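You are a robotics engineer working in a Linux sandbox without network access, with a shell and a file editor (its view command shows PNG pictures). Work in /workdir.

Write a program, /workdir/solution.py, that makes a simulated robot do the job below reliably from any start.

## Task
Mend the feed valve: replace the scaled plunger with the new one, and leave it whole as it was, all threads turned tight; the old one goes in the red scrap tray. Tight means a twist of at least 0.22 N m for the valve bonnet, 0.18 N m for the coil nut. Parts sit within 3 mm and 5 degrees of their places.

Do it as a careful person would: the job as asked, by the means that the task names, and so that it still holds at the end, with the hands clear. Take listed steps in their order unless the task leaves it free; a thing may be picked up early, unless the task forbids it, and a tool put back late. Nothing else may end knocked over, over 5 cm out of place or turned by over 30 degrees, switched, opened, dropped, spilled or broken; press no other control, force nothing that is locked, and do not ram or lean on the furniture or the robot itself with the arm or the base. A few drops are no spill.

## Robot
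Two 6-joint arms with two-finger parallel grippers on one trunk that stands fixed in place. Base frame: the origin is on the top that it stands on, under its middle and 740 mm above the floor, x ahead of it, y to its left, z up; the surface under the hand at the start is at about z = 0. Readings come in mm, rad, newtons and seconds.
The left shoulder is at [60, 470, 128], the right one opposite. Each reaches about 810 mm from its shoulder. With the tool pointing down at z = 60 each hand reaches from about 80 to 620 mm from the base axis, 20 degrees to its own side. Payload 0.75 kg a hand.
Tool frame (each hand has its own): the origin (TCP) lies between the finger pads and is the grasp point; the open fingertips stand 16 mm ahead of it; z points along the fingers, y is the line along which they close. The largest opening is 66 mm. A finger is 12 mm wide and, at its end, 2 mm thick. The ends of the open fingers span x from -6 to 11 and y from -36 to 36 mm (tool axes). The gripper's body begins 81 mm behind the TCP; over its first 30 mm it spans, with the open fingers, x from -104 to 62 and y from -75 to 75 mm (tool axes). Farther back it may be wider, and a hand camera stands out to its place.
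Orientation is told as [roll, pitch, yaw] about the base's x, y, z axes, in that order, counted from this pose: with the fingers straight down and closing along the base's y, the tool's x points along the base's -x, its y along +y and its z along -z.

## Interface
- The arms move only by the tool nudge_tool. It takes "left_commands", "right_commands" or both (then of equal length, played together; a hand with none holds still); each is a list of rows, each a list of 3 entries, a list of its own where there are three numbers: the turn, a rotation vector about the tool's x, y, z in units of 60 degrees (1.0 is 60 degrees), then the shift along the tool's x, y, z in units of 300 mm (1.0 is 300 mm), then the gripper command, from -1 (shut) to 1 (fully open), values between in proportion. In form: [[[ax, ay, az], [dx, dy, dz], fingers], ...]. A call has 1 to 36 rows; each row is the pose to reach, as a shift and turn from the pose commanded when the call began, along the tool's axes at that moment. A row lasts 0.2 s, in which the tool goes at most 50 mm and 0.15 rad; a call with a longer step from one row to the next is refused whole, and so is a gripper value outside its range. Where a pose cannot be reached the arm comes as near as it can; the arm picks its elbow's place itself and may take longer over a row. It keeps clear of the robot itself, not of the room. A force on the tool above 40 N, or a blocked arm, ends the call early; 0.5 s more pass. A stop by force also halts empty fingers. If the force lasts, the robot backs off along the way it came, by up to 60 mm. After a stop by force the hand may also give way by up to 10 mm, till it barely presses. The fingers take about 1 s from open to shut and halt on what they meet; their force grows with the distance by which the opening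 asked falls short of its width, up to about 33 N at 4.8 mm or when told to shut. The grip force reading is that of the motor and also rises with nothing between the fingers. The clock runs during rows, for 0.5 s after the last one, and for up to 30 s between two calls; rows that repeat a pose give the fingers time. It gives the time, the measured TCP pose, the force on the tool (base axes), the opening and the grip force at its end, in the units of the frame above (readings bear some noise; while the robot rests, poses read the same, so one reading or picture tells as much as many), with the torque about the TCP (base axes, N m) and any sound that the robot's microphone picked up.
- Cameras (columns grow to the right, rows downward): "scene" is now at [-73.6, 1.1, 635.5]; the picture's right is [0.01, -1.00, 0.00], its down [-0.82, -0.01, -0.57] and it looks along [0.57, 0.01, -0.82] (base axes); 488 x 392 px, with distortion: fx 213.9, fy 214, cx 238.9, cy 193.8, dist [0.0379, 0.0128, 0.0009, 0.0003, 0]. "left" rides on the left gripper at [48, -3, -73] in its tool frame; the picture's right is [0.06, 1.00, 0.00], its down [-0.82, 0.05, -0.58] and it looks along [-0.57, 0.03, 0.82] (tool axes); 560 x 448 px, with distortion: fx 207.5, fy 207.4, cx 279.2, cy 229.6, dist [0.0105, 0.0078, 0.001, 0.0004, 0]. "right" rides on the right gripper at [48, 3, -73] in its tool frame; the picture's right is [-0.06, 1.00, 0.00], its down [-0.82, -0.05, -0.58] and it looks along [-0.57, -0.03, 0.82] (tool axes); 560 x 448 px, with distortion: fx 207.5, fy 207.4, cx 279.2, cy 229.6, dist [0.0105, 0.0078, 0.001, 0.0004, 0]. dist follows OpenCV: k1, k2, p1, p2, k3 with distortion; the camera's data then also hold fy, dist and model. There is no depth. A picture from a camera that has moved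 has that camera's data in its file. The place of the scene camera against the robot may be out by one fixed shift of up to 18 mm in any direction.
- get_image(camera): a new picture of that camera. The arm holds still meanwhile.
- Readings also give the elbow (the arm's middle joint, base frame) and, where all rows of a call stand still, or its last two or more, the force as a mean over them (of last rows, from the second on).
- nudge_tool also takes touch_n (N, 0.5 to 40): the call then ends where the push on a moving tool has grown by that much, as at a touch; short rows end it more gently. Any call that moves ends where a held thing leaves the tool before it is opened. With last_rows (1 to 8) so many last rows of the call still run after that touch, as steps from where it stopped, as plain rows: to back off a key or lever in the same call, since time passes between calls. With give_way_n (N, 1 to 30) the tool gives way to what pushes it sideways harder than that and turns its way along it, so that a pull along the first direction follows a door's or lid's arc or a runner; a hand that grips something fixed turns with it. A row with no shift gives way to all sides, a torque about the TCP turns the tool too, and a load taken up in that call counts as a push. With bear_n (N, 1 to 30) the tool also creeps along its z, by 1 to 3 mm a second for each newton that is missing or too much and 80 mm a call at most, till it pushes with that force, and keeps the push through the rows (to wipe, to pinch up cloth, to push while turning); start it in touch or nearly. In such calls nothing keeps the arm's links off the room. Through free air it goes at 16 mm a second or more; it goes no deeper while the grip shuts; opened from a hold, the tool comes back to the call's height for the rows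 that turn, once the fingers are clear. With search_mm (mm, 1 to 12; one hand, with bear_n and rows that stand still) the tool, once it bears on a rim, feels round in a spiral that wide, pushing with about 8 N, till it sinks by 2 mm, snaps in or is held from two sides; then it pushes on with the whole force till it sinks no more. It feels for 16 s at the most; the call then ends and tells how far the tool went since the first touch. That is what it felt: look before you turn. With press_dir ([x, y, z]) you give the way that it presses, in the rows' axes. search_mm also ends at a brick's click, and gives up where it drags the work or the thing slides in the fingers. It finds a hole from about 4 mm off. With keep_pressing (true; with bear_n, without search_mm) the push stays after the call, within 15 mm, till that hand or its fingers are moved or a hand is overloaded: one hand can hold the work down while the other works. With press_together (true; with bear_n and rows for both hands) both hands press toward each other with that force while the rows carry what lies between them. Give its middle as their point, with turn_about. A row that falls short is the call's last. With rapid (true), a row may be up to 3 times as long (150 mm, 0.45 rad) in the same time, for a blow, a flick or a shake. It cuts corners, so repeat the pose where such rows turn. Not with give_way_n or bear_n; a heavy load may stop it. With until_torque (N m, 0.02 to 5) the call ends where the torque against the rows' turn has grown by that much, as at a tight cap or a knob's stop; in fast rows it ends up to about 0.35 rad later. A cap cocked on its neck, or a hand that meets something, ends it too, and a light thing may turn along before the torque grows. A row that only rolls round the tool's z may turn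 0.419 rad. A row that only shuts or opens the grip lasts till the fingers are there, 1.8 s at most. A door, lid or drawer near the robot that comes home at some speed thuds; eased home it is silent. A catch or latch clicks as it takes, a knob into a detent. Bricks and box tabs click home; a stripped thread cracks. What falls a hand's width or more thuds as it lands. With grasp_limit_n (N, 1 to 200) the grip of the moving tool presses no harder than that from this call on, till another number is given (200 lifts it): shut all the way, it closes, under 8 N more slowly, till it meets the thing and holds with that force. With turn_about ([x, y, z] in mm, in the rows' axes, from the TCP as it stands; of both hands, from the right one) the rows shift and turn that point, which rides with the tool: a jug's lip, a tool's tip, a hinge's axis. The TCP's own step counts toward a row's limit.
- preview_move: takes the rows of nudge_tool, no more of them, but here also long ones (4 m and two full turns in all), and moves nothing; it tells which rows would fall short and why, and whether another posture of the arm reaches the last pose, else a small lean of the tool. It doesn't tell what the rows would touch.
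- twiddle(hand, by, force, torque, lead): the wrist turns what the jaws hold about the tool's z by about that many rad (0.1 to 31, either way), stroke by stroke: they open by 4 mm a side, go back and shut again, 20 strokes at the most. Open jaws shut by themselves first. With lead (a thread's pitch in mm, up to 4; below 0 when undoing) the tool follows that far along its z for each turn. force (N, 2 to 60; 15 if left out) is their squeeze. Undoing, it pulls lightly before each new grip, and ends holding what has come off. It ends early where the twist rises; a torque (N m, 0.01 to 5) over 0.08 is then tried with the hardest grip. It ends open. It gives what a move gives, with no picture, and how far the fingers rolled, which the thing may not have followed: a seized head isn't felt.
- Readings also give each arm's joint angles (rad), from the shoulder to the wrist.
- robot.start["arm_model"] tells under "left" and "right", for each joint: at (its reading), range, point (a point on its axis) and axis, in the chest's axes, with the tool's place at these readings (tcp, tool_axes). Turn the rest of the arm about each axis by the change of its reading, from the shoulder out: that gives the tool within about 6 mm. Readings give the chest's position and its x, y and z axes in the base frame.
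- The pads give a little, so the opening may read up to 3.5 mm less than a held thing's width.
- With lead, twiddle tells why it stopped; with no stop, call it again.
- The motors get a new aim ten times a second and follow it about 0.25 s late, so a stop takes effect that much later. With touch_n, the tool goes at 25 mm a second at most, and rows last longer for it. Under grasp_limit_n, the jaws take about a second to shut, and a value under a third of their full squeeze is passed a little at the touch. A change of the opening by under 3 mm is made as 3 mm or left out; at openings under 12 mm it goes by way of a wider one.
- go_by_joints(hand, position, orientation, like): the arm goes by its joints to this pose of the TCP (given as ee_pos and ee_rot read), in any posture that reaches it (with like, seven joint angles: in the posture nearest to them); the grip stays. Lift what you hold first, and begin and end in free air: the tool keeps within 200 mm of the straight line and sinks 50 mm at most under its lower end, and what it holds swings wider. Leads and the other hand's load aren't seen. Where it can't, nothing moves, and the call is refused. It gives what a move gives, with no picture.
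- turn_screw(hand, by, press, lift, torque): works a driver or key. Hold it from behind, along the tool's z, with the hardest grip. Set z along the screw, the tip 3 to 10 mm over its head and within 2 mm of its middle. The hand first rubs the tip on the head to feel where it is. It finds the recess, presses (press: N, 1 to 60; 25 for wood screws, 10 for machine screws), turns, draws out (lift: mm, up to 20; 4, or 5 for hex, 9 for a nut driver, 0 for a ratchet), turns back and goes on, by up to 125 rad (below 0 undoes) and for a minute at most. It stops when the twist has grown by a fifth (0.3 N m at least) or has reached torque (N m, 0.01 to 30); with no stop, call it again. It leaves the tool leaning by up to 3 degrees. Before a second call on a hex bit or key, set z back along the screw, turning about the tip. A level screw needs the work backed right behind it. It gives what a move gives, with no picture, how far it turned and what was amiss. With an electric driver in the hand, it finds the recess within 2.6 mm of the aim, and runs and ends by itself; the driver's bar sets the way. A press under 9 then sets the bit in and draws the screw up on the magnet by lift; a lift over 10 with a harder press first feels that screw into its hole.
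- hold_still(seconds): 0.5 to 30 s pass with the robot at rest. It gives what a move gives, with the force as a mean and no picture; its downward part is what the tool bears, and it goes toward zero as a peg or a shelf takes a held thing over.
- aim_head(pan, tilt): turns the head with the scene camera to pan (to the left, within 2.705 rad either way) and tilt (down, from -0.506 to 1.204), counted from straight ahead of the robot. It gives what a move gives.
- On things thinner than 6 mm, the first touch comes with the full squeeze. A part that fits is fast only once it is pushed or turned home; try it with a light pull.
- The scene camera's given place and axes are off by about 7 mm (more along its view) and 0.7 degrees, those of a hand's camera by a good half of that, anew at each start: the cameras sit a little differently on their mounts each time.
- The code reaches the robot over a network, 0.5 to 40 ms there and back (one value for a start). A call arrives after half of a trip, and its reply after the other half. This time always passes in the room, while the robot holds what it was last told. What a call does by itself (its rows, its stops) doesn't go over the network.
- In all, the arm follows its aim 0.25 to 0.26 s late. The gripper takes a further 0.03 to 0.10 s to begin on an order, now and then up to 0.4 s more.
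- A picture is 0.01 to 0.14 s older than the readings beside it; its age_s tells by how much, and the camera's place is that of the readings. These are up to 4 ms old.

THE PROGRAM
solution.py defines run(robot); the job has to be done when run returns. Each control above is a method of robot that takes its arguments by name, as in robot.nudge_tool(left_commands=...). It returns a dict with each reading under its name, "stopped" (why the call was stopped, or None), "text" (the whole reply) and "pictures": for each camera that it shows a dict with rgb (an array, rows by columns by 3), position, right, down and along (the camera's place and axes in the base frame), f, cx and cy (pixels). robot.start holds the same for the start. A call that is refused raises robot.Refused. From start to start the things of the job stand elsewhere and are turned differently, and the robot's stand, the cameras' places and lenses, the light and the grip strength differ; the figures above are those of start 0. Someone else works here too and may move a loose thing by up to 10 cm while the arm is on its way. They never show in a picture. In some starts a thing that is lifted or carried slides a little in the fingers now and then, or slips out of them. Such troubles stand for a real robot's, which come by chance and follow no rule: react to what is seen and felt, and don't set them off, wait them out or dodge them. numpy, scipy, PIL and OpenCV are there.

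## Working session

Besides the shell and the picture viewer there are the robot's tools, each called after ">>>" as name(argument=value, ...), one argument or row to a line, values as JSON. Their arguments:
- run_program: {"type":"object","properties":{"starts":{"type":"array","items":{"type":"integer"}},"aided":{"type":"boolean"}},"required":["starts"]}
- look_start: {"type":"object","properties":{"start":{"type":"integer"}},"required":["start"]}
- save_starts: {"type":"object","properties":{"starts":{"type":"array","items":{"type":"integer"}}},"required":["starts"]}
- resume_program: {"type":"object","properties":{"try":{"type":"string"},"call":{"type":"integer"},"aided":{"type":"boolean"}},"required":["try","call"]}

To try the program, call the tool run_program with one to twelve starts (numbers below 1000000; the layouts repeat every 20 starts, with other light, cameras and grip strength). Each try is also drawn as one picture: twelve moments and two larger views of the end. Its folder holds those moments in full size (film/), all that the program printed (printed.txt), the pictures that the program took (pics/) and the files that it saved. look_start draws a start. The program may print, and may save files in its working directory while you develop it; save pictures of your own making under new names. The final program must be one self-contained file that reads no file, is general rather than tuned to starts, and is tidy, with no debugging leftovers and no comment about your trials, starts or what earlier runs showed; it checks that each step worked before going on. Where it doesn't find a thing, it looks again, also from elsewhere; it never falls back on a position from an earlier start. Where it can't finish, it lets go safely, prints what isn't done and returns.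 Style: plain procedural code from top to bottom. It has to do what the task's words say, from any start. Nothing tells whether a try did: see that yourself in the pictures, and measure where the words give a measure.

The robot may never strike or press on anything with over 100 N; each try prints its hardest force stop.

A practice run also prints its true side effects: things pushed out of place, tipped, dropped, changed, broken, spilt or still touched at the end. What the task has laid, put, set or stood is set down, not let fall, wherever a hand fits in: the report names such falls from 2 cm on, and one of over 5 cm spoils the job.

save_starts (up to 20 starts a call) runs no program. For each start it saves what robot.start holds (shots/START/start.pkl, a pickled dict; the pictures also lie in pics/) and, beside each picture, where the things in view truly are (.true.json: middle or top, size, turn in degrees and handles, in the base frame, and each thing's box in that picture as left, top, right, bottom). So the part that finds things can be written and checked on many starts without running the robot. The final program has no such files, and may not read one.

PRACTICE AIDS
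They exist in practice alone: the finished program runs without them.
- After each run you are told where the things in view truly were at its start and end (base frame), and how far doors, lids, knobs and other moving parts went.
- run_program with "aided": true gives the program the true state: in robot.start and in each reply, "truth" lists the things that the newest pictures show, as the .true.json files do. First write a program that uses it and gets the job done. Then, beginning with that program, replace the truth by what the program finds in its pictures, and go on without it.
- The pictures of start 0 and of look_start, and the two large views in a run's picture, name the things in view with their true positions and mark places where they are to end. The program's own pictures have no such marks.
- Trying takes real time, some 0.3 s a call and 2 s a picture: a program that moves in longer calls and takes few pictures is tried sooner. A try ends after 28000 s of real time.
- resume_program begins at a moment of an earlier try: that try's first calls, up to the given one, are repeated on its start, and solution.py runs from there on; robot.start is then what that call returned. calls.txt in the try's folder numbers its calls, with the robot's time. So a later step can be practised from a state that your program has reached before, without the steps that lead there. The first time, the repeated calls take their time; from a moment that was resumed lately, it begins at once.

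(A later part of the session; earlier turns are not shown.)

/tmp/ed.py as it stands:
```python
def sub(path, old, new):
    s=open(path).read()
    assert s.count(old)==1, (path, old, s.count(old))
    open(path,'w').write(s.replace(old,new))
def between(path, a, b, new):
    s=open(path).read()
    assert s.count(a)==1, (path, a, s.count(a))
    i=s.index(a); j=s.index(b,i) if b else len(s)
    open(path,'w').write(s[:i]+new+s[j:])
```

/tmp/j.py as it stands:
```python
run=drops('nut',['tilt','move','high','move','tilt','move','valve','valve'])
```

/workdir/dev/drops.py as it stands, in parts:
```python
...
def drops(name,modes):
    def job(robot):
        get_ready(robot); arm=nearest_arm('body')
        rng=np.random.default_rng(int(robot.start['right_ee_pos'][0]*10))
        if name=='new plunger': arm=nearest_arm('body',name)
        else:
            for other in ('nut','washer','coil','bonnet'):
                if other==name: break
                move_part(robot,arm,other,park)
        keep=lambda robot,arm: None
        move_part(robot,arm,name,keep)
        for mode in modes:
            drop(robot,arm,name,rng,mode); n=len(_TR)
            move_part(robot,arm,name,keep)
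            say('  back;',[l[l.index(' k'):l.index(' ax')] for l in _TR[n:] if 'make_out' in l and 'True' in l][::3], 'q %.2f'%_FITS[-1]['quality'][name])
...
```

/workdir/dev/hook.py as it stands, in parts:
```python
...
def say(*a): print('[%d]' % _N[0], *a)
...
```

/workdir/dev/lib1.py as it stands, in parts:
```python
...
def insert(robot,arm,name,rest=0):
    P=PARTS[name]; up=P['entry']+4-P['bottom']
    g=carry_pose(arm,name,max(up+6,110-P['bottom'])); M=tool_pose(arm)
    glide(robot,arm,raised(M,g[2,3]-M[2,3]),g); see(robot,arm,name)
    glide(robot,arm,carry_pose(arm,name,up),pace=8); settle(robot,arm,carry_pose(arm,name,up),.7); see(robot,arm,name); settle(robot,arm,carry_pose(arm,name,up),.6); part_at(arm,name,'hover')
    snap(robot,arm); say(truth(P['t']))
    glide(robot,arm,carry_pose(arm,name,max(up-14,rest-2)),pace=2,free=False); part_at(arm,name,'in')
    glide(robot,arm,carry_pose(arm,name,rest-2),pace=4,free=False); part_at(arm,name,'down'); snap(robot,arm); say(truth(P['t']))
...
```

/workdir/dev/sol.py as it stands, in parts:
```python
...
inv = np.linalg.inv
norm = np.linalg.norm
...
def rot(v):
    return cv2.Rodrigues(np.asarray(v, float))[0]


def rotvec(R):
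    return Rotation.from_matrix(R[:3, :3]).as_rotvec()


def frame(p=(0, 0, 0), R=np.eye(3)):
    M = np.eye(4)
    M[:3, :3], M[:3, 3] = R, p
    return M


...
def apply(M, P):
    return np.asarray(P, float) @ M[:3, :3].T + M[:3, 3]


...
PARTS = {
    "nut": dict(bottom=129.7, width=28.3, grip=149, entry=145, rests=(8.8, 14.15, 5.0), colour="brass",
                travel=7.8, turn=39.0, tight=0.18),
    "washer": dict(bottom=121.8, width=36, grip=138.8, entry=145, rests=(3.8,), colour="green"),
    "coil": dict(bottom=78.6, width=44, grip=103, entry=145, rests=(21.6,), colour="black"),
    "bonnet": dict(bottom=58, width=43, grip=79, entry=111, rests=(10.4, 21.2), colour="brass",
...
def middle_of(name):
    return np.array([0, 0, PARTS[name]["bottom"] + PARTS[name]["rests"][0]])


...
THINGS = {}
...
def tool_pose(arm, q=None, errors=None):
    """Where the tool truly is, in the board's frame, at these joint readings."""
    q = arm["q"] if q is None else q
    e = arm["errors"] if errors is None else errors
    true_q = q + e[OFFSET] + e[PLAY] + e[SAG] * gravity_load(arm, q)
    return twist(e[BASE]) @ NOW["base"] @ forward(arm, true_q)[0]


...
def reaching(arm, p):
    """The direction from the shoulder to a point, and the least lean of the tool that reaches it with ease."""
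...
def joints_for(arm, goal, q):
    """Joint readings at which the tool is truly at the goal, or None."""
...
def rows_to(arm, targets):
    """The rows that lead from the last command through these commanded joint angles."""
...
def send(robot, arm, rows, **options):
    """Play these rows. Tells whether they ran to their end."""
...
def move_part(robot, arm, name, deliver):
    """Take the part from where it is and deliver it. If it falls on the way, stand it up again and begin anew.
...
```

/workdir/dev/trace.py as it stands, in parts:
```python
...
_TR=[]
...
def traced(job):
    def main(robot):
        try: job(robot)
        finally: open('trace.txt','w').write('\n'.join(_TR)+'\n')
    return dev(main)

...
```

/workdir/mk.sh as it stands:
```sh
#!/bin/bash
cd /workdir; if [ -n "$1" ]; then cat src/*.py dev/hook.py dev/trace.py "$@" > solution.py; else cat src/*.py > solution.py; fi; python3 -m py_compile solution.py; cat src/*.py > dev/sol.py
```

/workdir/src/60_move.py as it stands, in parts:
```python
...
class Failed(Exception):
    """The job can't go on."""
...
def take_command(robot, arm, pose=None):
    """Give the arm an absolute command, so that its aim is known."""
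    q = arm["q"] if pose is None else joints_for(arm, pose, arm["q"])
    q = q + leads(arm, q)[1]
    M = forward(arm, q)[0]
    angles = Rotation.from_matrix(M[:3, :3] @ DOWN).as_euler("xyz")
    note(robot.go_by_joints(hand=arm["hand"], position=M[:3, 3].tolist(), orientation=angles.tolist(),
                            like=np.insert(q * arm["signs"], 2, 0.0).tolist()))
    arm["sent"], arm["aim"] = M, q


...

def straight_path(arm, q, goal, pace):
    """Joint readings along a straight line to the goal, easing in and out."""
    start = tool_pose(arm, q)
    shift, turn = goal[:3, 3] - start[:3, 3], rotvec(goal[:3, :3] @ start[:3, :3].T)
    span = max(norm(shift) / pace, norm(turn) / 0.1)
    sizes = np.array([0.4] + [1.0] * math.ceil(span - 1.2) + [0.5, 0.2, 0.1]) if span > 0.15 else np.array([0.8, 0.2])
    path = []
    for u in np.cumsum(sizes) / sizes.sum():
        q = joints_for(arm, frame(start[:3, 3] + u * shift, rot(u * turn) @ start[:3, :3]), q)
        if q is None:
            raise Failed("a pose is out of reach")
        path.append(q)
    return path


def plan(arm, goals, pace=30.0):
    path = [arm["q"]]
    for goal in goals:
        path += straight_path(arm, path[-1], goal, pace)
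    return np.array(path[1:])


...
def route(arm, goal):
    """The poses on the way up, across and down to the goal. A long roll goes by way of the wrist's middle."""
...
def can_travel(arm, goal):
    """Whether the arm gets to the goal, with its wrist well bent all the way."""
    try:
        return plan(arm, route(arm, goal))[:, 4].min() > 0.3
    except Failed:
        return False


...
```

>>> run_program(
  starts=[38],
)

```text
start 38: the program ran to its end; ended at 742 s after 453 calls; force stops 0; side effects: none; picture: runs/038_start38/film.png
truly, at the start (base frame, mm): new plunger middle [326.0, -185.0, 38.0], turned -114.0 degrees; valve coil middle [360.0, 80.0, 101.0], turned -90.0 degrees; coil washer middle [355.0, 80.0, 126.0], turned -90.0 degrees; valve bonnet middle [355.0, 80.0, 102.0], turned -90.0 degrees; coil nut middle [355.0, 80.0, 137.0], turned -90.0 degrees; red scrap tray top [405.0, 290.0, 16.0], turned -180.0 degrees; feed valve body middle [355.0, 80.0, 43.0], turned -90.0 degrees; valve kit board middle [355.0, 80.0, 14.0], turned -90.0 degrees; red scrap tray middle [405.0, 290.0, 26.0], turned -90.0 degrees; valve leaflet middle [637.0, 295.0, 133.0], turned -90.0 degrees
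truly, at the end (base frame, mm): valve coil middle [360.0, 80.0, 101.0], turned -91.0 degrees; coil washer middle [355.0, 81.0, 126.0], turned -97.0 degrees; valve bonnet middle [355.0, 80.0, 102.0], turned 16.0 degrees; coil nut middle [355.0, 80.0, 137.0], turned 82.0 degrees; scaled plunger middle [406.0, 291.0, 42.0], turned -88.0 degrees; red scrap tray top [405.0, 290.0, 16.0], turned 180.0 degrees; blue work t-shirt middle [358.0, -458.0, 48.0], its own corners (two of the hem, then the upper outer ends) [[349.0, -365.0, 9.0], [377.0, -469.0, 6.0], [228.0, -378.0, 16.0], [417.0, -389.0, 5.0]], the middle of its top edge [325.0, -567.0, 9.0], 12% lying open; red scrap tray middle [405.0, 290.0, 26.0], turned -90.0 degrees; white laundry tote middle [335.0, -466.0, 38.0], turned -180.0 degrees; red plug middle [224.0, 538.0, 7.0], turned -90.0 degrees; red plug middle [224.0, 562.0, 7.0], turned -90.0 degrees; feed valve body middle [355.0, 80.0, 43.0], turned -91.0 degrees; yellow plug middle [224.0, 585.0, 7.0], turned -90.0 degrees; valve kit board middle [355.0, 80.0, 14.0], turned -90.0 degrees; red lead middle [381.0, 550.0, 3.0]; yellow plug middle [224.0, 609.0, 7.0], turned -90.0 degrees
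bonnet: twist 0.58 N m, 0.0 mm above its place
nut: twist 0.38 N m, 0.0 mm above its place
The valve is mended.
```

```bash
cd /workdir && python3 - <<'E'
s=open('/workdir/dev/drops.py').read()
s=s.replace("            move_part(robot,arm,name,keep)\n            say(","            if not move_part(robot,arm,name,keep): say('NOT BACK'); return\n            say(")
open('/workdir/dev/drops.py','w').write(s)
E
echo "run=drops('nut',['move','valve','high','move'])" > /tmp/j.py; ./mk.sh dev/drops.py /tmp/j.py
```

```text
(no output)
```

>>> run_program(
  starts=[1,4,8],
)

```text
start 1: the program ran to its end; ended at 210 s after 118 calls; force stops 0; side effects: none; picture: runs/039_start1/film.png
truly, at the start (base frame, mm): new plunger middle [328.0, -254.0, 38.0], turned -54.0 degrees; valve coil middle [360.0, -20.0, 101.0], turned -90.0 degrees; coil washer middle [355.0, -20.0, 126.0], turned -90.0 degrees; valve bonnet middle [355.0, -20.0, 102.0], turned -90.0 degrees; coil nut middle [355.0, -20.0, 137.0], turned -90.0 degrees; red scrap tray top [405.0, 190.0, 16.0], turned -180.0 degrees; feed valve body middle [355.0, -20.0, 43.0], turned -90.0 degrees; valve kit board middle [355.0, -20.0, 14.0], turned -90.0 degrees; red scrap tray middle [405.0, 190.0, 26.0], turned -90.0 degrees; valve leaflet middle [641.0, 188.0, 133.0], turned -90.0 degrees
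truly, at the end (base frame, mm): new plunger middle [329.0, -255.0, 38.0], turned -54.0 degrees; valve coil middle [359.0, -20.0, 101.0], turned -90.0 degrees; coil washer middle [355.0, -19.0, 126.0], turned -89.0 degrees; valve bonnet middle [355.0, -20.0, 102.0], turned -90.0 degrees; coil nut middle [726.0, -175.0, 14.0], turned -159.0 degrees; red scrap tray top [405.0, 190.0, 16.0], turned -180.0 degrees; blue work t-shirt middle [358.0, -558.0, 48.0], its own corners (two of the hem, then the upper outer ends) [[349.0, -465.0, 9.0], [377.0, -568.0, 6.0], [228.0, -477.0, 16.0], [417.0, -489.0, 5.0]], the middle of its top edge [326.0, -667.0, 9.0], 12% lying open; red plug middle [224.0, 438.0, 7.0], turned -90.0 degrees; red plug middle [224.0, 462.0, 7.0], turned -90.0 degrees; white laundry tote middle [335.0, -566.0, 38.0], turned -180.0 degrees; yellow plug middle [224.0, 485.0, 7.0], turned -90.0 degrees; yellow plug middle [224.0, 509.0, 7.0], turned -90.0 degrees; red lead middle [381.0, 451.0, 3.0]; green plug middle [224.0, 532.0, 7.0], turned -90.0 degrees; red scrap tray middle [405.0, 190.0, 26.0], turned -90.0 degrees; green plug middle [224.0, 556.0, 7.0], turned -90.0 degrees
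[94] DROP move [-14. -22. 166.]
[118] NOT BACK

start 4: the program ran to its end; ended at 548 s after 312 calls; force stops 0; side effects: feed nut was dropped, not set down; picture: runs/039_start4/film.png
truly, at the start (base frame, mm): new plunger middle [265.0, -200.0, 38.0], turned -66.0 degrees; valve coil middle [360.0, 30.0, 101.0], turned -90.0 degrees; coil washer middle [355.0, 30.0, 126.0], turned -90.0 degrees; valve bonnet middle [355.0, 30.0, 102.0], turned -90.0 degrees; coil nut middle [355.0, 30.0, 137.0], turned -90.0 degrees; red scrap tray top [405.0, 240.0, 16.0], turned -180.0 degrees; feed valve body middle [355.0, 30.0, 43.0], turned -90.0 degrees; red scrap tray middle [405.0, 240.0, 26.0], turned -90.0 degrees; valve kit board middle [355.0, 30.0, 14.0], turned -90.0 degrees; valve leaflet middle [647.0, 264.0, 133.0], turned -90.0 degrees; red plug middle [224.0, 488.0, 7.0], turned -90.0 degrees; red lead middle [381.0, 500.0, 3.0]; red plug middle [224.0, 512.0, 7.0], turned -90.0 degrees
truly, at the end (base frame, mm): new plunger middle [265.0, -200.0, 38.0], turned -66.0 degrees; valve coil middle [360.0, 30.0, 101.0], turned -89.0 degrees; coil washer middle [356.0, 29.0, 126.0], turned -89.0 degrees; valve bonnet middle [355.0, 30.0, 102.0], turned -90.0 degrees; coil nut middle [329.0, 68.0, 25.0], turned -139.0 degrees; red scrap tray top [405.0, 240.0, 16.0], turned -180.0 degrees; feed valve body middle [355.0, 30.0, 43.0], turned -90.0 degrees; valve kit board middle [355.0, 30.0, 14.0], turned -90.0 degrees; red scrap tray middle [405.0, 240.0, 26.0], turned -90.0 degrees; blue work t-shirt middle [358.0, -508.0, 48.0], its own corners (two of the hem, then the upper outer ends) [[349.0, -415.0, 9.0], [377.0, -519.0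, 6.0], [228.0, -428.0, 16.0], [417.0, -439.0, 5.0]], the middle of its top edge [325.0, -617.0, 9.0], 12% lying open; white laundry tote middle [335.0, -516.0, 38.0], turned -180.0 degrees; valve leaflet middle [647.0, 264.0, 133.0], turned -90.0 degrees; red plug middle [224.0, 488.0, 7.0], turned -90.0 degrees; red lead middle [381.0, 500.0, 3.0]; red plug middle [224.0, 512.0, 7.0], turned -90.0 degrees
[107] DROP move [-15.  38. 168.]
  [108] heard: thud
[136]   back; [' k0 yaw 2 mid [-97.6  38.2  20.7]'] q 0.93
[137] DROP valve [-20.  35. 169.]
[226]   back; [' k1 yaw -69 mid [-227.7    5.7   14.2]', ' k1 yaw -133 mid [-61.6 135.6  26.1]', ' k1 yaw -136 mid [-62.1 135.5  25.5]', ' k1 yaw -136 mid [-62.6 135.4  26.1]'] q 0.82
[227] DROP high [-49. 151.  70.]
[253]   back; [' k0 yaw 1 mid [-48.6 151.2  20.7]'] q 0.91
[254] DROP move [ -3.   4. 168.]
[312] NOT BACK

start 8: the program ran to its end; ended at 257 s after 148 calls; force stops 0; side effects: none; picture: runs/039_start8/film.png
truly, at the start (base frame, mm): new plunger middle [291.0, -53.0, 38.0], turned 60.0 degrees; valve coil middle [360.0, -70.0, 101.0], turned -90.0 degrees; coil washer middle [355.0, -70.0, 126.0], turned -90.0 degrees; valve bonnet middle [355.0, -70.0, 102.0], turned -90.0 degrees; coil nut middle [355.0, -70.0, 137.0], turned -90.0 degrees; red scrap tray top [405.0, 140.0, 16.0], turned -180.0 degrees; feed valve body middle [355.0, -70.0, 43.0], turned -90.0 degrees; valve kit board middle [355.0, -70.0, 14.0], turned -90.0 degrees; red scrap tray middle [405.0, 140.0, 26.0], turned -90.0 degrees; valve leaflet middle [637.0, 145.0, 133.0], turned -90.0 degrees; red plug middle [224.0, 388.0, 7.0], turned -90.0 degrees
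truly, at the end (base frame, mm): new plunger middle [291.0, -53.0, 38.0], turned 60.0 degrees; valve coil middle [360.0, -70.0, 101.0], turned -89.0 degrees; coil washer middle [355.0, -70.0, 126.0], turned -89.0 degrees; valve bonnet middle [355.0, -70.0, 102.0], turned -89.0 degrees; coil nut middle [17.0, -361.0, 14.0], turned -173.0 degrees; red scrap tray top [405.0, 140.0, 16.0], turned -180.0 degrees; red plug middle [224.0, 388.0, 7.0], turned -90.0 degrees; red plug middle [224.0, 412.0, 7.0], turned -90.0 degrees; feed valve body middle [355.0, -70.0, 43.0], turned -89.0 degrees; yellow plug middle [224.0, 435.0, 7.0], turned -90.0 degrees; yellow plug middle [224.0, 459.0, 7.0], turned -90.0 degrees; valve kit board middle [355.0, -70.0, 14.0], turned -90.0 degrees; red lead middle [381.0, 400.0, 3.0]; green plug middle [224.0, 482.0, 7.0], turned -90.0 degrees; green plug middle [224.0, 506.0, 7.0], turned -90.0 degrees; yellow lead middle [381.0, 448.0, 3.0]
[89] DROP move [-17. -28. 168.]
[119]   back; [' k0 yaw 1 mid [ -35.5 -128.7   20.7]'] q 0.98
[120] DROP valve [ -5. -19. 168.]
  [121] heard: thud
[148] NOT BACK
```

```bash
cd /workdir && cat dev/calls.py | head -20; for r in "027_start9 86 94" "029_start5 88 93" "029_start5 103 108" "030_start19 92 98" "034_start18 80 84" "035_start5 182 187"; do echo "== $r"; python3 dev/calls.py $r | cut -c1-190; done
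```

```text
import sys,pickle,numpy as np
np.set_printoptions(linewidth=220,suppress=True,precision=2)
L=pickle.load(open('/workdir/runs/%s/log.pkl'%sys.argv[1],'rb'))['log']
a,b=int(sys.argv[2]),int(sys.argv[3])
last='right'
for i,(n,k,r,x) in enumerate(L,1):
    h=k.get('hand') or k.get('camera') or ('left' if 'left_commands' in k else 'right' if 'right_commands' in k else last); last=h
    if not a<=i<=b: continue
    if n=='get_image': print(i,'image',h); continue
    rows=k.get(h+'_commands'); d=''
    if rows: d='%dr t%s s%s g%.2f'%(len(rows),np.round(np.array(rows[-1][0])*1.047,2),np.round(np.array(rows[-1][1])*300,1),rows[-1][2])
    print(i,n[:5],h[0],d,'| t%.0f'%r['clock'],'p',np.array(r[h+'_ee_pos']),'q6 %.2f'%r[h+'_joint angles'][-1],'F',np.round(r[h+'_contact_force']),'T%.2f'%r[h+'_ft_torque'][2],'w',r[h+'_grip_width'],r[h+'_grasp_force'],(r.get('stopped') or '')[:60])
== 027_start9 86 94
86 image right
87 nudge r 7r t[ 0.02  0.01 -0.02] s[-0.3  0.2  1.7] g-1.00 | t147 p [352.2 -15.8 168.1] q6 1.02 F [-5. -8. -3.] T-0.07 w 26.7 33.2 
88 nudge r 5r t[ 0.  0. -0.] s[ -0.2   0.2 -13.5] g-1.00 | t148 p [351.8 -16.1 180.3] q6 1.02 F [ -9. -13.  -5.] T-0.04 w 26.7 32.7 
89 image right
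90 nudge r 10r t[-0.   -0.    0.01] s[ 121.4 -180.4   -4.1] g-1.00 | t151 p [ 230.9 -194.8  176.5] q6 1.03 F [4. 4. 0.] T0.07 w 26.0 32.9 
91 image right
92 nudge r 8r t[ 0.01  0.01 -0.  ] s[  1.2  -6.5 135.9] g-1.00 | t153 p [ 231.6 -194.4   61.1] q6 1.03 F [1. 1. 2.] T-0.04 w 0.0 24.0 stopped in row 6 (right hand): the held thing left the t
93 go_by r  | t154 p [ 231.6 -194.5   61. ] q6 1.03 F [-0.  0. -1.] T-0.02 w 0.0 23.1 
94 nudge r 2r t[0. 0. 0.] s[0 0 0] g0.46 | t156 p [ 231.7 -194.4   61.1] q6 1.03 F [-0.  0. -1.] T-0.02 w 48.4 0.0 
== 029_start5 88 93
88 image right
89 nudge r 7r t[-0.01  0.   -0.01] s[-1.1  2.7 -9.1] g-1.00 | t155 p [356.3 -16.1 167.2] q6 1.00 F [ -9. -13.  -6.] T-0.05 w 26.8 33.0 
90 nudge r 5r t[ 0. -0. -0.] s[ -1.2  -1.  -16.2] g-1.00 | t156 p [356.8 -15.8 182.5] q6 0.99 F [-3. -4. -1.] T-0.02 w 26.8 33.6 
91 image right
92 nudge r 9r t[-0.01  0.   -0.02] s[  91.9 -137.     4.9] g-1.00 | t159 p [ 285.  -130.   175.4] q6 0.99 F [-2. -4. -1.] T0.01 w 0.0 26.2 stopped in row 6 (right hand): the held thing left 
93 go_by r  | t160 p [ 285.3 -129.9  175.4] q6 0.99 F [2. 4. 0.] T0.04 w 0.0 25.9 
== 029_start5 103 108
103 nudge r 2r t[-0.02 -0.01 -0.  ] s[ 0.8  7.2 -3.9] g0.46 | t173 p [ 192.1 -166.    30.3] q6 1.19 F [-1. -3.  1.] T0.05 w 47.8 0.0 
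104 nudge r 2r t[-0. -0.  0.] s[-3.8 -1.7 -3.4] g0.46 | t174 p [ 192.2 -167.4   31.4] q6 1.19 F [-2. -3. -3.] T-0.08 w 47.8 0.0 
105 nudge r 2r t[0. 0. 0.] s[0 0 0] g-1.00 | t175 p [ 193.2 -167.2   31.9] q6 1.18 F [-0. -3.  0.] T0.04 w 26.3 33.0 
106 image right
107 nudge r 14r t[ 0.02 -0.    0.02] s[ -82.8    9.1 -142.8] g-1.00 | t178 p [ 195.7 -167.9  142.5] q6 1.17 F [0. 1. 0.] T-0.01 w 0.0 24.3 stopped in row 5 (right hand): the held thing left 
108 go_by r  | t179 p [ 195.9 -167.3  142.3] q6 1.17 F [1. 3. 0.] T-0.03 w 0.0 24.3 
== 030_start19 92 98
92 nudge r 7r t[-0.    0.   -0.01] s[  1.1   0.6 -13.3] g-1.00 | t157 p [353.2 -22.8 170. ] q6 1.02 F [ -9. -12.  -6.] T-0.09 w 26.8 32.3 
93 nudge r 5r t[ 0. -0. -0.] s[  0.8   0.1 -14.3] g-1.00 | t159 p [353.8 -22.1 183.9] q6 1.02 F [-2. -2. -1.] T-0.11 w 26.8 33.0 
94 image right
95 nudge r 8r t[-0.02 -0.02  0.02] s[ -49.8 -133.8   -8.6] g-1.00 | t161 p [ 397.3 -153.2  180.6] q6 0.78 F [7. 9. 2.] T-0.11 w 26.8 33.3 
96 image right
97 nudge r 8r t[0.02 0.01 0.02] s[ -5.7  -9.3 141. ] g-1.00 | t164 p [ 399.4 -154.6   49.8] q6 0.77 F [1. 0. 0.] T-0.01 w 0.0 25.0 stopped in row 8 (right hand): the held thing left the tool
98 go_by r  | t165 p [ 398.5 -155.4   49.7] q6 0.77 F [-5. -4. -2.] T0.00 w 0.0 25.6 
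== 034_start18 80 84
80 nudge l 3r t[ 0.   -0.01  0.  ] s[ 2.3 -0.3 -4.4] g-1.00 | t145 p [361.5  82.7 156.4] q6 0.84 F [ 3. -4.  2.] T0.04 w 26.7 32.5 
81 image left
82 nudge l 7r t[ 0.01 -0.01 -0.01] s[  0.7   0.2 -20.1] g-1.00 | t147 p [360.1  82.8 167. ] q6 0.84 F [ 1. -1. -4.] T-0.07 w 26.7 31.6 
83 nudge l 5r t[-0.02  0.01 -0.01] s[-1.7  0.1 -1.9] g-1.00 | t149 p [361.  83. 183.] q6 0.85 F [-3.  4. -2.] T0.00 w 0.0 22.2 stopped in row 5 (left hand): the held thing left the tool; 
84 go_by l  | t150 p [360.2  84.1 183.6] q6 0.85 F [-4.  6. -4.] T-0.05 w 0.0 22.0 
== 035_start5 182 187
182 nudge r 2r t[-0.02 -0.01  0.01] s[-0.8  6.5 -3.8] g0.46 | t300 p [ 270.3 -154.6   29.5] q6 1.02 F [-2. -5. -0.] T0.09 w 48.4 0.1 
183 nudge r 2r t[-0.02 -0.01 -0.  ] s[-3.6  0.3 -8.1] g0.46 | t300 p [ 270.2 -153.2   31.2] q6 1.01 F [ 0.  0. -5.] T-0.06 w 48.4 0.1 
184 nudge r 3r t[ 0.02  0.01 -0.  ] s[ 2.5 -3.6  5.2] g-1.00 | t302 p [ 270.3 -153.9   31.4] q6 1.01 F [-2. -2. -1.] T-0.03 w 26.3 32.5 
185 image right
186 nudge r 27r t[ 0.16 -0.88  0.37] s[-64.4 -53.2 -59.7] g-1.00 | t304 p [ 272.4 -153.7  154.9] q6 1.02 F [-0. -0.  0.] T0.00 w 0.0 25.8 stopped in row 6 (right hand): the held thing left t
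187 go_by r  | t305 p [ 272.9 -153.4  154.9] q6 1.02 F [1. 0. 1.] T0.05 w 0.0 25.9 
```

```bash
cd /workdir && sed -n '/^\[254\] DROP/,$p' runs/039_start4/trace.txt | cut -c1-170 | head -50
```

```text
[254] DROP move
[255] > find_again l nut
[256] > retrieve l nut
[256] > search l nut
[258] take_bearings l = True boa 0.84 bod 0.83
[258] make_out l nut = True boa 0.83 bod 0.82 nut 0.62 k0 yaw 0 mid [-25.4  38.2  24.1] ax [ 0. -0.  1.]
[258] > pick_up_fallen l nut
[259] no axes
[259] > search l nut
[261] take_bearings l = True boa 0.70 bod 0.67 bon 0.26 coi 0.89
[261] make_out l nut = False boa 0.71 bod 0.71 bon 0.26 coi 0.85 nut 0.50 k0 yaw 0 mid [-25.4  38.2  24.1] ax [ 0. -0.  1.]
[263] take_bearings l = True boa 0.71 bod 0.71 bon 0.85 coi 0.91 was 0.74
[263] make_out l nut = True boa 0.70 bod 0.71 bon 0.85 coi 0.92 was 0.85 nut 0.65 k0 yaw -0 mid [-24.   37.3  24.1] ax [0. 0. 1.]
[263] > pick_up_fallen l nut
[264] no axes
[264] > search l nut
[266] take_bearings l = True boa 0.71 bod 0.67 bon 0.89 coi 0.93 was 0.97
[266] make_out l nut = True boa 0.71 bod 0.67 bon 0.83 coi 0.93 was 1.00 nut 0.67 k0 yaw -0 mid [-23.8  37.1  24.1] ax [-0.  0.  1.]
[266] > pick_up_fallen l nut
[267] no axes
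[267] > search l nut
[269] take_bearings l = True boa 0.89 bod 0.64 coi 0.01
[271] take_bearings l = True boa 0.80 bod 0.82 bon 0.64 coi 0.91 was 0.81
[271] make_out l nut = False boa 0.80 bod 0.81 bon 0.67 coi 0.75 was 0.81 nut 0.51 k0 yaw -0 mid [-23.8  37.1  24.1] ax [-0.  0.  1.]
[273] take_bearings l = True boa 0.99
[275] take_bearings l = True boa 0.58 bod 0.73 coi 0.80 was 0.41
[275] make_out l nut = False boa 0.57 bod 0.75 coi 0.81 was 0.49 nut 0.51 k0 yaw -0 mid [-23.8  37.1  24.1] ax [-0.  0.  1.]
[277] take_bearings l = True boa 0.61
[279] take_bearings l = True boa 0.66 bod 0.65 bon 0.40 coi 0.94 was 0.95
[279] make_out l nut = False boa 0.66 bod 0.67 bon 0.41 coi 0.83 was 0.95 nut 0.57 k0 yaw -0 mid [-23.8  37.1  24.1] ax [-0.  0.  1.]
[281] take_bearings l = True boa 0.87
[283] take_bearings l = True boa 0.65 bod 0.82 bon 0.83 coi 0.96 was 0.88
[283] make_out l nut = False boa 0.64 bod 0.81 bon 0.83 coi 0.95 was 0.88 nut 0.46 k0 yaw -0 mid [-23.8  37.1  24.1] ax [-0.  0.  1.]
[285] take_bearings l = True boa 0.82 bod 0.84
[285] make_out l nut = False boa 0.83 bod 0.83 nut 0.59 k0 yaw -0 mid [-23.8  37.1  24.1] ax [-0.  0.  1.]
[287] take_bearings l = True boa 0.73 bod 0.69 bon 0.17 coi 0.86
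[287] make_out l nut = False boa 0.75 bod 0.69 bon 0.17 coi 0.83 nut 0.54 k0 yaw -0 mid [-23.8  37.1  24.1] ax [-0.  0.  1.]
[289] take_bearings l = True boa 0.74 bod 0.71 bon 0.70 coi 0.95 was 1.00
[289] make_out l nut = True boa 0.74 bod 0.72 bon 0.70 coi 0.95 was 1.00 nut 0.61 k0 yaw -1 mid [-24.1  37.3  24.1] ax [-0. -0.  1.]
[289] > pick_up_fallen l nut
[290] no axes
[290] > search l nut
[292] take_bearings l = True boa 0.78 bod 0.79 bon 0.65 coi 0.81 was 0.91
[292] make_out l nut = True boa 0.78 bod 0.83 bon 0.65 coi 0.73 was 0.95 nut 0.67 k1 yaw 180 mid [-17.2  35.3  29.5] ax [-1.  0.  0.]
[292] > pick_up_fallen l nut
[293] no axes
[293] > search l nut
[295] take_bearings l = True boa 0.99
[297] take_bearings l = True boa 0.61 bod 0.76 coi 0.79 was 0.42
[297] make_out l nut = False boa 0.62 bod 0.75 coi 0.78 was 0.46 nut 0.47 k1 yaw 180 mid [-17.2  35.3  29.5] ax [-1.  0.  0.]
```

View /workdir/runs/039_start4/film.png

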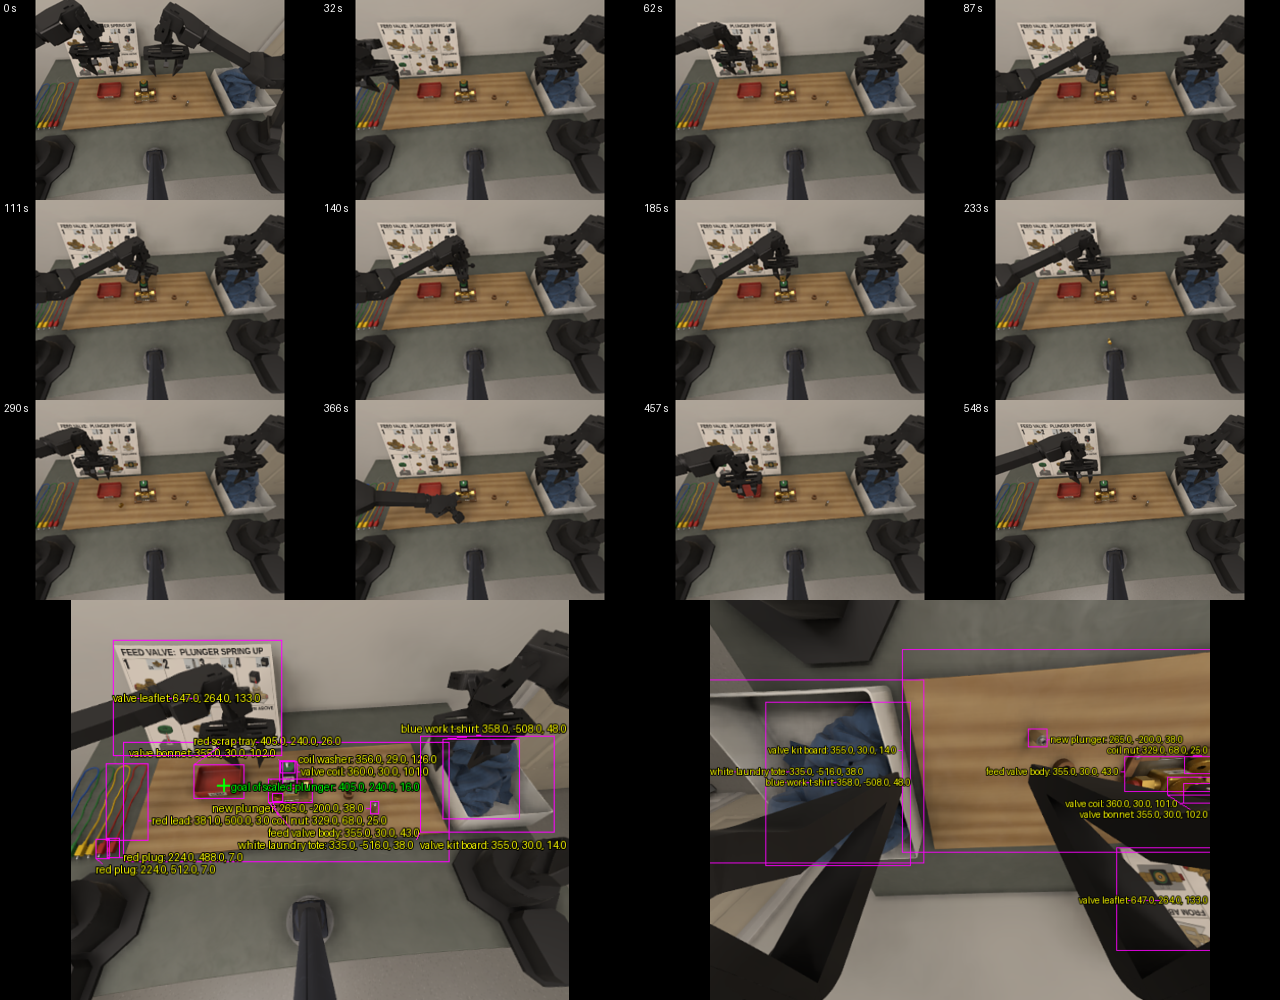

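```bash
cd /workdir && cat dev/slides.py; python3 dev/slides.py 026 027 028 029 030 031 032 033 034 035 036 037 038 039 2>&1 | cut -c1-200 | head -70
```

```text
import sys,re,glob,numpy as np
for d in sorted(sum([glob.glob('/workdir/runs/%s*'%a) for a in sys.argv[1:]],[])):
    try: T=open(d+'/trace.txt').read().split('\n')
    except: continue
    prev=None; out=[]
    for l,nxt in zip(T,T[1:]):
        if 'take_hold' in nxt: prev=None
        m=re.match(r'\[(\d+)\] inspect (\S)\+(.*?) \3 = (\w+).*inhand \[(.*?)\]',l)
        if m:
            v=np.array(m[5].split(),float)
            if m[4]=='False': out.append('%s %s FAIL'%(m[1],m[3]))
            elif prev is not None and abs(v-prev).max()>1.8: out.append('%s %s %s'%(m[1],m[3],np.round(v-prev,1)))
            prev=v
        if 'find_again' in l or 'feel_in' in l: out.append(l)
    print(d.split('/')[-1],'; '.join(out))
026_start1 143 coil [ 0.2 -0.   4.6]
026_start18 124 coil FAIL
026_start2 
026_start4 
026_start7 
026_start8 
027_start10 
027_start11 201 old plunger [ 1.5  0.  -3.3]; 220 new plunger [ 4.1  0.9 -4.7]
027_start18 128 coil [0. 0. 6.]; 213 new plunger [-2.6 -0.8  3.8]; 241 bonnet [-0.3  0.   2.6]
027_start3 
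027_start4 
027_start5 228 new plunger [ 0.7  0.  -3.3]
027_start6 
027_start9 [93] > find_again r+nut nut; 331 coil [0.  0.  2.3]
028_start11 
028_start12 
028_start13 
028_start14 
028_start5 
028_start6 
029_start5 [93] > find_again r+nut nut; [108] > find_again r+nut nut
030_start11 
030_start12 
030_start13 
030_start14 
030_start15 
030_start16 
030_start17 
030_start19 [98] > find_again r+nut nut; 339 coil [0.1 0.  4.4]
030_start6 
033_start6 
034_start16 
034_start17 
034_start18 [84] > find_again l+nut nut; 206 coil FAIL
034_start19 
034_start20 339 coil [0.1 0.  5. ]; 347 coil [ 0.  -0.   3.7]
034_start21 340 coil [ 0.1 -0.1  3.7]; 360 coil [0.  0.  5.5]
034_start22 
034_start23 
034_start5 
034_start9 200 old plunger [-0.2  0.1  3.1]
035_start5 [111] > find_again r nut; [131] > find_again r nut; [158] > find_again r nut
036_start18 
036_start4 [96] > find_again l nut
036_start5 [96] > find_again r nut
037_start38 
038_start38 
039_start1 [95] > find_again r nut
039_start4 [108] > find_again l nut; [138] > find_again l nut; [166] > find_again l nut; 210 nut FAIL; [228] > find_again l nut; [255] > find_again l nut
039_start8 [90] > find_again r nut; [121] > find_again r nut
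```

```bash
cd /workdir && cat > dev/inject.py <<'E'
_command=command; _INJ={}
def command(robot,arm,targets,**options):
    name=arm['holds']
    if name and not options and _INJ.get(name) and not THINGS[name]['fallen']:
        for k,q in enumerate(targets):
            p=apply(tool_pose(arm,q)@THINGS[name]['pose'],middle_of(name))
            if norm(p[:2])>60 and p[2]-PARTS[name]['rests'][0]>40:
                _INJ[name][0]-=1
                if _INJ[name][0]<=0:
                    _INJ[name].pop(0); say('DROP',name,p.round(0)); _TR.append('[%d] DROP %s'%(_N[0],name))
                    rows=rows_to(arm,targets[:k]); arm['grip']=(PARTS[name]['width']+10)/33-1
                    rows+=rows_to(arm,list(targets[k:k+2])+[targets[min(k+1,len(targets)-1)]]*2)
                    send(robot,arm,rows[:36]); return False
    return _command(robot,arm,targets,**options)
_run=run
def injected(names,most=1):
    def job(robot):
        rng=np.random.default_rng(int(robot.start['right_ee_pos'][0]*10)+SEED)
        for n in names: _INJ[n]=[int(rng.integers(1,9 if 'plunger' in n else 18)) for _ in range(most)]
        _run(robot)
    return traced(job)
E
echo "SEED=0; run=injected(['washer','coil','bonnet','old plunger','new plunger'])" > /tmp/j.py; ./mk.sh dev/inject.py /tmp/j.py
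```

```text
(no output)
```

>>> run_program(
  starts=[2,3],
)

```text
start 2: the program ran to its end; ended at 217 s after 129 calls; force stops 0; side effects: none; picture: runs/040_start2/film.png
truly, at the start (base frame, mm): new plunger middle [260.0, -250.0, 38.0], turned 125.0 degrees; valve coil middle [360.0, -20.0, 101.0], turned -90.0 degrees; coil washer middle [355.0, -20.0, 126.0], turned -90.0 degrees; valve bonnet middle [355.0, -20.0, 102.0], turned -90.0 degrees; coil nut middle [355.0, -20.0, 137.0], turned -90.0 degrees; red scrap tray top [405.0, 190.0, 16.0], turned -180.0 degrees; feed valve body middle [355.0, -20.0, 43.0], turned -90.0 degrees; red scrap tray middle [405.0, 190.0, 26.0], turned -90.0 degrees; valve kit board middle [355.0, -20.0, 14.0], turned -90.0 degrees; valve leaflet middle [637.0, 195.0, 133.0], turned -90.0 degrees; red plug middle [224.0, 438.0, 7.0], turned -90.0 degrees; red lead middle [381.0, 450.0, 3.0]
truly, at the end (base frame, mm): new plunger middle [260.0, -250.0, 38.0], turned 125.0 degrees; valve coil middle [359.0, -21.0, 101.0], turned -91.0 degrees; coil washer middle [315.0, -103.0, 16.0], turned -117.0 degrees; valve bonnet middle [354.0, -21.0, 102.0], turned -90.0 degrees; coil nut middle [385.0, -155.0, 19.0], turned 127.0 degrees; red scrap tray top [405.0, 190.0, 16.0], turned -180.0 degrees; feed valve body middle [354.0, -21.0, 43.0], turned -90.0 degrees; valve kit board middle [355.0, -20.0, 14.0], turned -90.0 degrees; red scrap tray middle [405.0, 190.0, 26.0], turned -90.0 degrees; red plug middle [224.0, 438.0, 7.0], turned -90.0 degrees; red plug middle [224.0, 462.0, 7.0], turned -90.0 degrees; yellow plug middle [224.0, 485.0, 7.0], turned -90.0 degrees; yellow plug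 middle [224.0, 509.0, 7.0], turned -90.0 degrees; green plug middle [224.0, 532.0, 7.0], turned -90.0 degrees; red lead middle [381.0, 450.0, 3.0]; green plug middle [224.0, 556.0, 7.0], turned -90.0 degrees
[118] DROP washer [  6. -68. 182.]
the washer has slipped out; looking for it
row 1 steps farther than a row can; nothing moved; backing off
Stopping: a pose is out of reach
[123] FAILED at ['move_part', 'withdraw', 'glide', 'plan', 'straight_path']
the right hand could not be taken away: a pose is out of reach
Not done: take off the washer; take off the coil; take off the bonnet; put the old plunger in the scrap tray; put in the new plunger; refit the bonnet; refit the coil; refit the washer; refit the nut

start 3: the program ran to its end; ended at 207 s after 119 calls; force stops 0; side effects: none; picture: runs/040_start3/film.png
truly, at the start (base frame, mm): new plunger middle [299.0, -128.0, 38.0], turned -34.0 degrees; valve coil middle [360.0, -20.0, 101.0], turned -90.0 degrees; coil washer middle [355.0, -20.0, 126.0], turned -90.0 degrees; valve bonnet middle [355.0, -20.0, 102.0], turned -90.0 degrees; coil nut middle [355.0, -20.0, 137.0], turned -90.0 degrees; red scrap tray top [405.0, 190.0, 16.0], turned -180.0 degrees; feed valve body middle [355.0, -20.0, 43.0], turned -90.0 degrees; valve kit board middle [355.0, -20.0, 14.0], turned -90.0 degrees; red scrap tray middle [405.0, 190.0, 26.0], turned -90.0 degrees; valve leaflet middle [637.0, 195.0, 133.0], turned -90.0 degrees; red plug middle [224.0, 438.0, 7.0], turned -90.0 degrees
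truly, at the end (base frame, mm): new plunger middle [299.0, -128.0, 38.0], turned -34.0 degrees; valve coil middle [359.0, -20.0, 101.0], turned -89.0 degrees; coil washer middle [285.0, -155.0, 16.0], turned 138.0 degrees; valve bonnet middle [355.0, -20.0, 102.0], turned -89.0 degrees; coil nut middle [400.0, -171.0, 19.0], turned 126.0 degrees; red scrap tray top [405.0, 190.0, 16.0], turned -180.0 degrees; feed valve body middle [355.0, -20.0, 43.0], turned -89.0 degrees; valve kit board middle [355.0, -20.0, 14.0], turned -90.0 degrees; red scrap tray middle [405.0, 190.0, 26.0], turned -90.0 degrees; red plug middle [224.0, 438.0, 7.0], turned -90.0 degrees; red plug middle [224.0, 462.0, 7.0], turned -90.0 degrees; yellow plug middle [224.0, 485.0, 7.0], turned -90.0 degrees; yellow plug middle [224.0, 509.0, 7.0], turned -90.0 degrees; red lead middle [381.0, 451.0, 3.0]; valve leaflet middle [637.0, 195.0, 133.0], turned -90.0 degrees; green plug middle [224.0, 532.0, 7.0], turned -90.0 degrees
[110] DROP washer [-33. -59. 180.]
the washer has slipped out; looking for it
Stopping: a pose is out of reach
[114] FAILED at ['move_part', 'find_again', 'retrieve', 'search', 'travel', 'glide', 'plan', 'straight_path']
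the right hand could not be taken away: a pose is out of reach
Not done: take off the washer; take off the coil; take off the bonnet; put the old plunger in the scrap tray; put in the new plunger; refit the bonnet; refit the coil; refit the washer; refit the nut
```

```bash
cd /workdir && python3 dev/calls.py 040_start2 118 129 | cut -c1-190; python3 dev/calls.py 040_start3 110 119 | cut -c1-190; python3 - <<'E'
import pickle,numpy as np
np.set_printoptions(precision=2,suppress=True)
for r,a in (('040_start2',122),('040_start3',113)):
    L=pickle.load(open('/workdir/runs/%s/log.pkl'%r,'rb'))['log']
    print(np.array(L[a][2]['right_joint angles']))
E
```

```text
118 image right
119 nudge r 10r t[-0.   -0.    0.01] s[ -3.2 -53.7   1.6] g0.39 | t207 p [365.5 -84.2 163.8] q6 0.88 F [ 7. 10.  3.] T-0.09 w 45.8 0.2 
120 nudge r 3r t[ 0.03  0.02 -0.02] s[ 1.6 41.7 18.6] g0.70 | t209 p [369.4 -54.6 166.4] q6 0.91 F [ -8. -15.   7.] T0.18 w 54.7 0.1 
121 nudge r 8r t[-0.03 -0.02  0.02] s[ -4.8  -3.5 -23.1] g0.70 | t210 p [368.7 -25.1 170.5] q6 0.95 F [-1. -6. 12.] T0.08 w 55.2 0.0 
122 image right
123 go_by r  | t212 p [369.4 -28.6 175.1] q6 0.94 F [-2. -2.  1.] T-0.01 w 55.7 0.1 
124 go_by l  | t212 p [227.7 334.8 249.9] q6 0.70 F [-1.  1. -2.] T0.01 w 66.0 0.0 
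125 nudge l 3r t[-0.  0. -0.] s[0.3 0.3 0. ] g1.00 | t214 p [227.4 335.2 250.4] q6 0.70 F [-1.  2. -2.] T0.02 w 66.0 0.0 
126 nudge l 4r t[-0.  0. -0.] s[-1.2 -0.6 -6.3] g1.00 | t215 p [227.4 335.3 255.2] q6 0.70 F [-2.  2. -4.] T0.00 w 66.0 0.0 
127 go_by r  | t216 p [369.9 -27.8 176. ] q6 0.95 F [0. 1. 0.] T-0.07 w 55.7 0.1 
128 nudge r 3r t[-0. -0.  0.] s[ 0.1 -0.  -1.3] g1.00 | t217 p [370.4 -28.1 176.1] q6 0.94 F [-1. -1. -1.] T-0.01 w 66.0 0.0 
110 image right
111 nudge r 10r t[0. 0. 0.] s[ 27.4 -48.4   2.1] g0.39 | t199 p [330.2 -65.4 162.1] q6 1.02 F [ 6. 10.  2.] T-0.11 w 45.9 0.0 
112 nudge r 3r t[ 0.02  0.01 -0.01] s[-17.3  40.5  17.3] g0.70 | t200 p [352.6 -31.2 153.2] q6 1.02 F [ -7. -11.  -4.] T-0.06 w 55.8 0.1 
113 nudge r 9r t[-0.02 -0.01  0.03] s[ -7.8  -3.9 -22.4] g0.70 | t201 p [368.5  -6.  150.2] q6 1.01 F [-4. -6. -1.] T-0.06 w 55.8 0.1 
114 image right
115 go_by l  | t202 p [234.  306.3 251. ] q6 0.74 F [-1. -0. -0.] T0.03 w 66.0 0.1 
116 nudge l 3r t[ 0. -0.  0.] s[ 0.  0. -0.] g1.00 | t203 p [234.  306.3 251. ] q6 0.74 F [ 0. -0. -0.] T0.05 w 66.0 0.1 
117 nudge l 4r t[-0.  0.  0.] s[-1.  -1.5 -6. ] g1.00 | t205 p [234.2 306.3 256.2] q6 0.74 F [-4.  2. -4.] T0.05 w 66.0 0.0 
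118 go_by r  | t205 p [368.4  -6.1 148.4] q6 1.01 F [-1. -0. -0.] T0.00 w 55.8 0.2 
119 nudge r 3r t[ 0.01  0.   -0.  ] s[-0.2 -0.3  1.9] g1.00 | t207 p [367.9  -5.9 145.8] q6 1.01 F [-1. -1. -2.] T-0.06 w 65.7 0.2 
[0.94 0.94 0.   0.22 0.07 2.05 0.94]Traceback (most recent call last):
  File "<stdin>", line 5, in <module>
KeyError: 'right_joint angles'
```

```bash
cd /workdir && python3 - <<'E'
import pickle,glob,numpy as np
np.set_printoptions(precision=2,suppress=True,linewidth=200)
for d in sorted(glob.glob('runs/03[048]*')):
    try: L=pickle.load(open(d+'/log.pkl','rb'))['log']
    except Exception: continue
    out=[]
    for h in ('left','right'):
        E=[(r[h+'_joint angles'][3],i+1,np.array(r[h+'_ee_pos']).round(0)) for i,(n,k,r,x) in enumerate(L) if h+'_joint angles' in r]
        E.sort(key=lambda e:e[0]); out.append('%s %.2f @%d %s'%(h,*E[0]))
    print(d,out)
E
python3 -c "
import pickle;s=pickle.load(open('/workdir/shots/0/start.pkl','rb'));print(s['arm_model']['right']['range'])"
```

```text
runs/030_start11 ['left 0.68 @16 [291.  -4. 200.]', 'right 0.48 @294 [359. -16. 183.]']
runs/030_start12 ['left 0.92 @190 [359. -18. 138.]', 'right 0.54 @321 [357. -24. 185.]']
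runs/030_start13 ['left 0.83 @9 [342. -23. 188.]', 'right 0.55 @354 [357. -17. 183.]']
runs/030_start14 ['left 0.90 @177 [355. -24. 141.]', 'right 0.57 @317 [357. -15. 182.]']
runs/030_start15 ['left 0.78 @20 [344. -17. 189.]', 'right 0.53 @332 [357. -21. 180.]']
runs/030_start16 ['left 0.83 @9 [341. -20. 189.]', 'right 0.59 @95 [353. -15. 184.]']
runs/030_start17 ['left 0.90 @180 [356. -27. 141.]', 'right 0.44 @332 [361. -22. 180.]']
runs/030_start19 ['left 0.81 @5 [298.  -4. 198.]', 'right 0.53 @340 [355. -23. 188.]']
runs/030_start6 ['left 0.89 @202 [355. -24. 139.]', 'right 0.53 @91 [356. -21. 181.]']
runs/034_start16 ['left 0.82 @9 [342. -20. 188.]', 'right 0.53 @339 [356. -14. 181.]']
runs/034_start17 ['left 0.90 @186 [356. -26. 141.]', 'right 0.45 @321 [361. -23. 181.]']
runs/034_start18 ['left 0.92 @88 [360.  84. 207.]', 'right 0.50 @3 [340. -34. 201.]']
runs/034_start19 ['left 0.81 @5 [298.  -4. 199.]', 'right 0.55 @326 [356. -22. 184.]']
runs/034_start20 ['left 0.90 @195 [357. -23. 142.]', 'right 0.45 @343 [362. -25. 189.]']
runs/034_start21 ['left 0.89 @5 [290.  -4. 202.]', 'right 0.56 @97 [357. -23. 184.]']
runs/034_start22 ['left 0.86 @5 [296.  -6. 203.]', 'right 0.40 @334 [364. -33. 186.]']
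runs/034_start23 ['left 0.73 @9 [344. -11. 190.]', 'right 0.47 @313 [359. -20. 183.]']
runs/034_start5 ['left 0.81 @5 [291.  -8. 201.]', 'right 0.46 @341 [359. -17. 181.]']
runs/034_start9 ['left 0.79 @5 [299.  -4. 200.]', 'right 0.56 @329 [356. -16. 181.]']
runs/038_start38 ['left 1.01 @317 [362.  83. 184.]', 'right 0.65 @1 [283. -50. 271.]']
[[-3.05433, 3.05433], [-1.81514, 1.22173], [0.0, 0.0], [0.03491, 3.10669], [-3.05433, 3.05433], [-1.8326, 2.19911], [-3.05433, 3.05433]]
```

```bash
cd /workdir && cat > /tmp/e6.py <<'E'
import sys; sys.path.insert(0,'/tmp')
from ed import *
M='src/60_move.py'
sub(M,'''def straight_path(arm, q, goal, pace):''','''def joints_near(arm, goal, q):
    """Joint readings for the goal. Where the elbow would have to straighten, the tool leans outward a little."""
    outward = reaching(arm, goal[:3, 3])[0]
    axis = np.array([math.sin(outward), -math.cos(outward), 0])
    for lean in np.arange(0, 0.2, 0.015):
        found = joints_for(arm, frame(goal[:3, 3], rot(lean * axis) @ goal[:3, :3]), q)
        if found is not None and found[2] > 0.28:
            return found
    raise Failed("a pose is out of reach")


def straight_path(arm, q, goal, pace):''')
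sub(M,'''        q = joints_for(arm, frame(start[:3, 3] + u * shift, rot(u * turn) @ start[:3, :3]), q)
        if q is None:
            raise Failed("a pose is out of reach")
''','''        q = joints_near(arm, frame(start[:3, 3] + u * shift, rot(u * turn) @ start[:3, :3]), q)
''')
sub(M,'''    """Whether the arm gets to the goal, with its wrist well bent all the way."""
    try:
        return plan(arm, route(arm, goal))[:, 4].min() > 0.3
    except Failed:
        return False
''','''    """Whether the arm gets to the goal as it is given, with its wrist well bent all the way."""
    try:
        path = plan(arm, route(arm, goal))
    except Failed:
        return False
    return path[:, 4].min() > 0.3 and norm(rotvec(inv(goal) @ tool_pose(arm, path[-1]))) < 0.01
''')
sub(M,'''joints_for(arm, pose, arm["q"])''','''joints_near(arm, pose, arm["q"])''')
sub('dev/inject.py','''                    rows=rows_to(arm,targets[:k]); arm['grip']=(PARTS[name]['width']+10)/33-1
                    rows+=rows_to(arm,list(targets[k:k+2])+[targets[min(k+1,len(targets)-1)]]*2)
''','''                    rows=rows_to(arm,list(targets[:k+2])+[targets[min(k+1,len(targets)-1)]]*2); arm['grip']=(PARTS[name]['width']+10)/33-1
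                    for row in rows[k:]: row[2]=arm['grip']
''')
E
python3 /tmp/e6.py; ./mk.sh dev/inject.py /tmp/j.py
```

```text
(no output)
```

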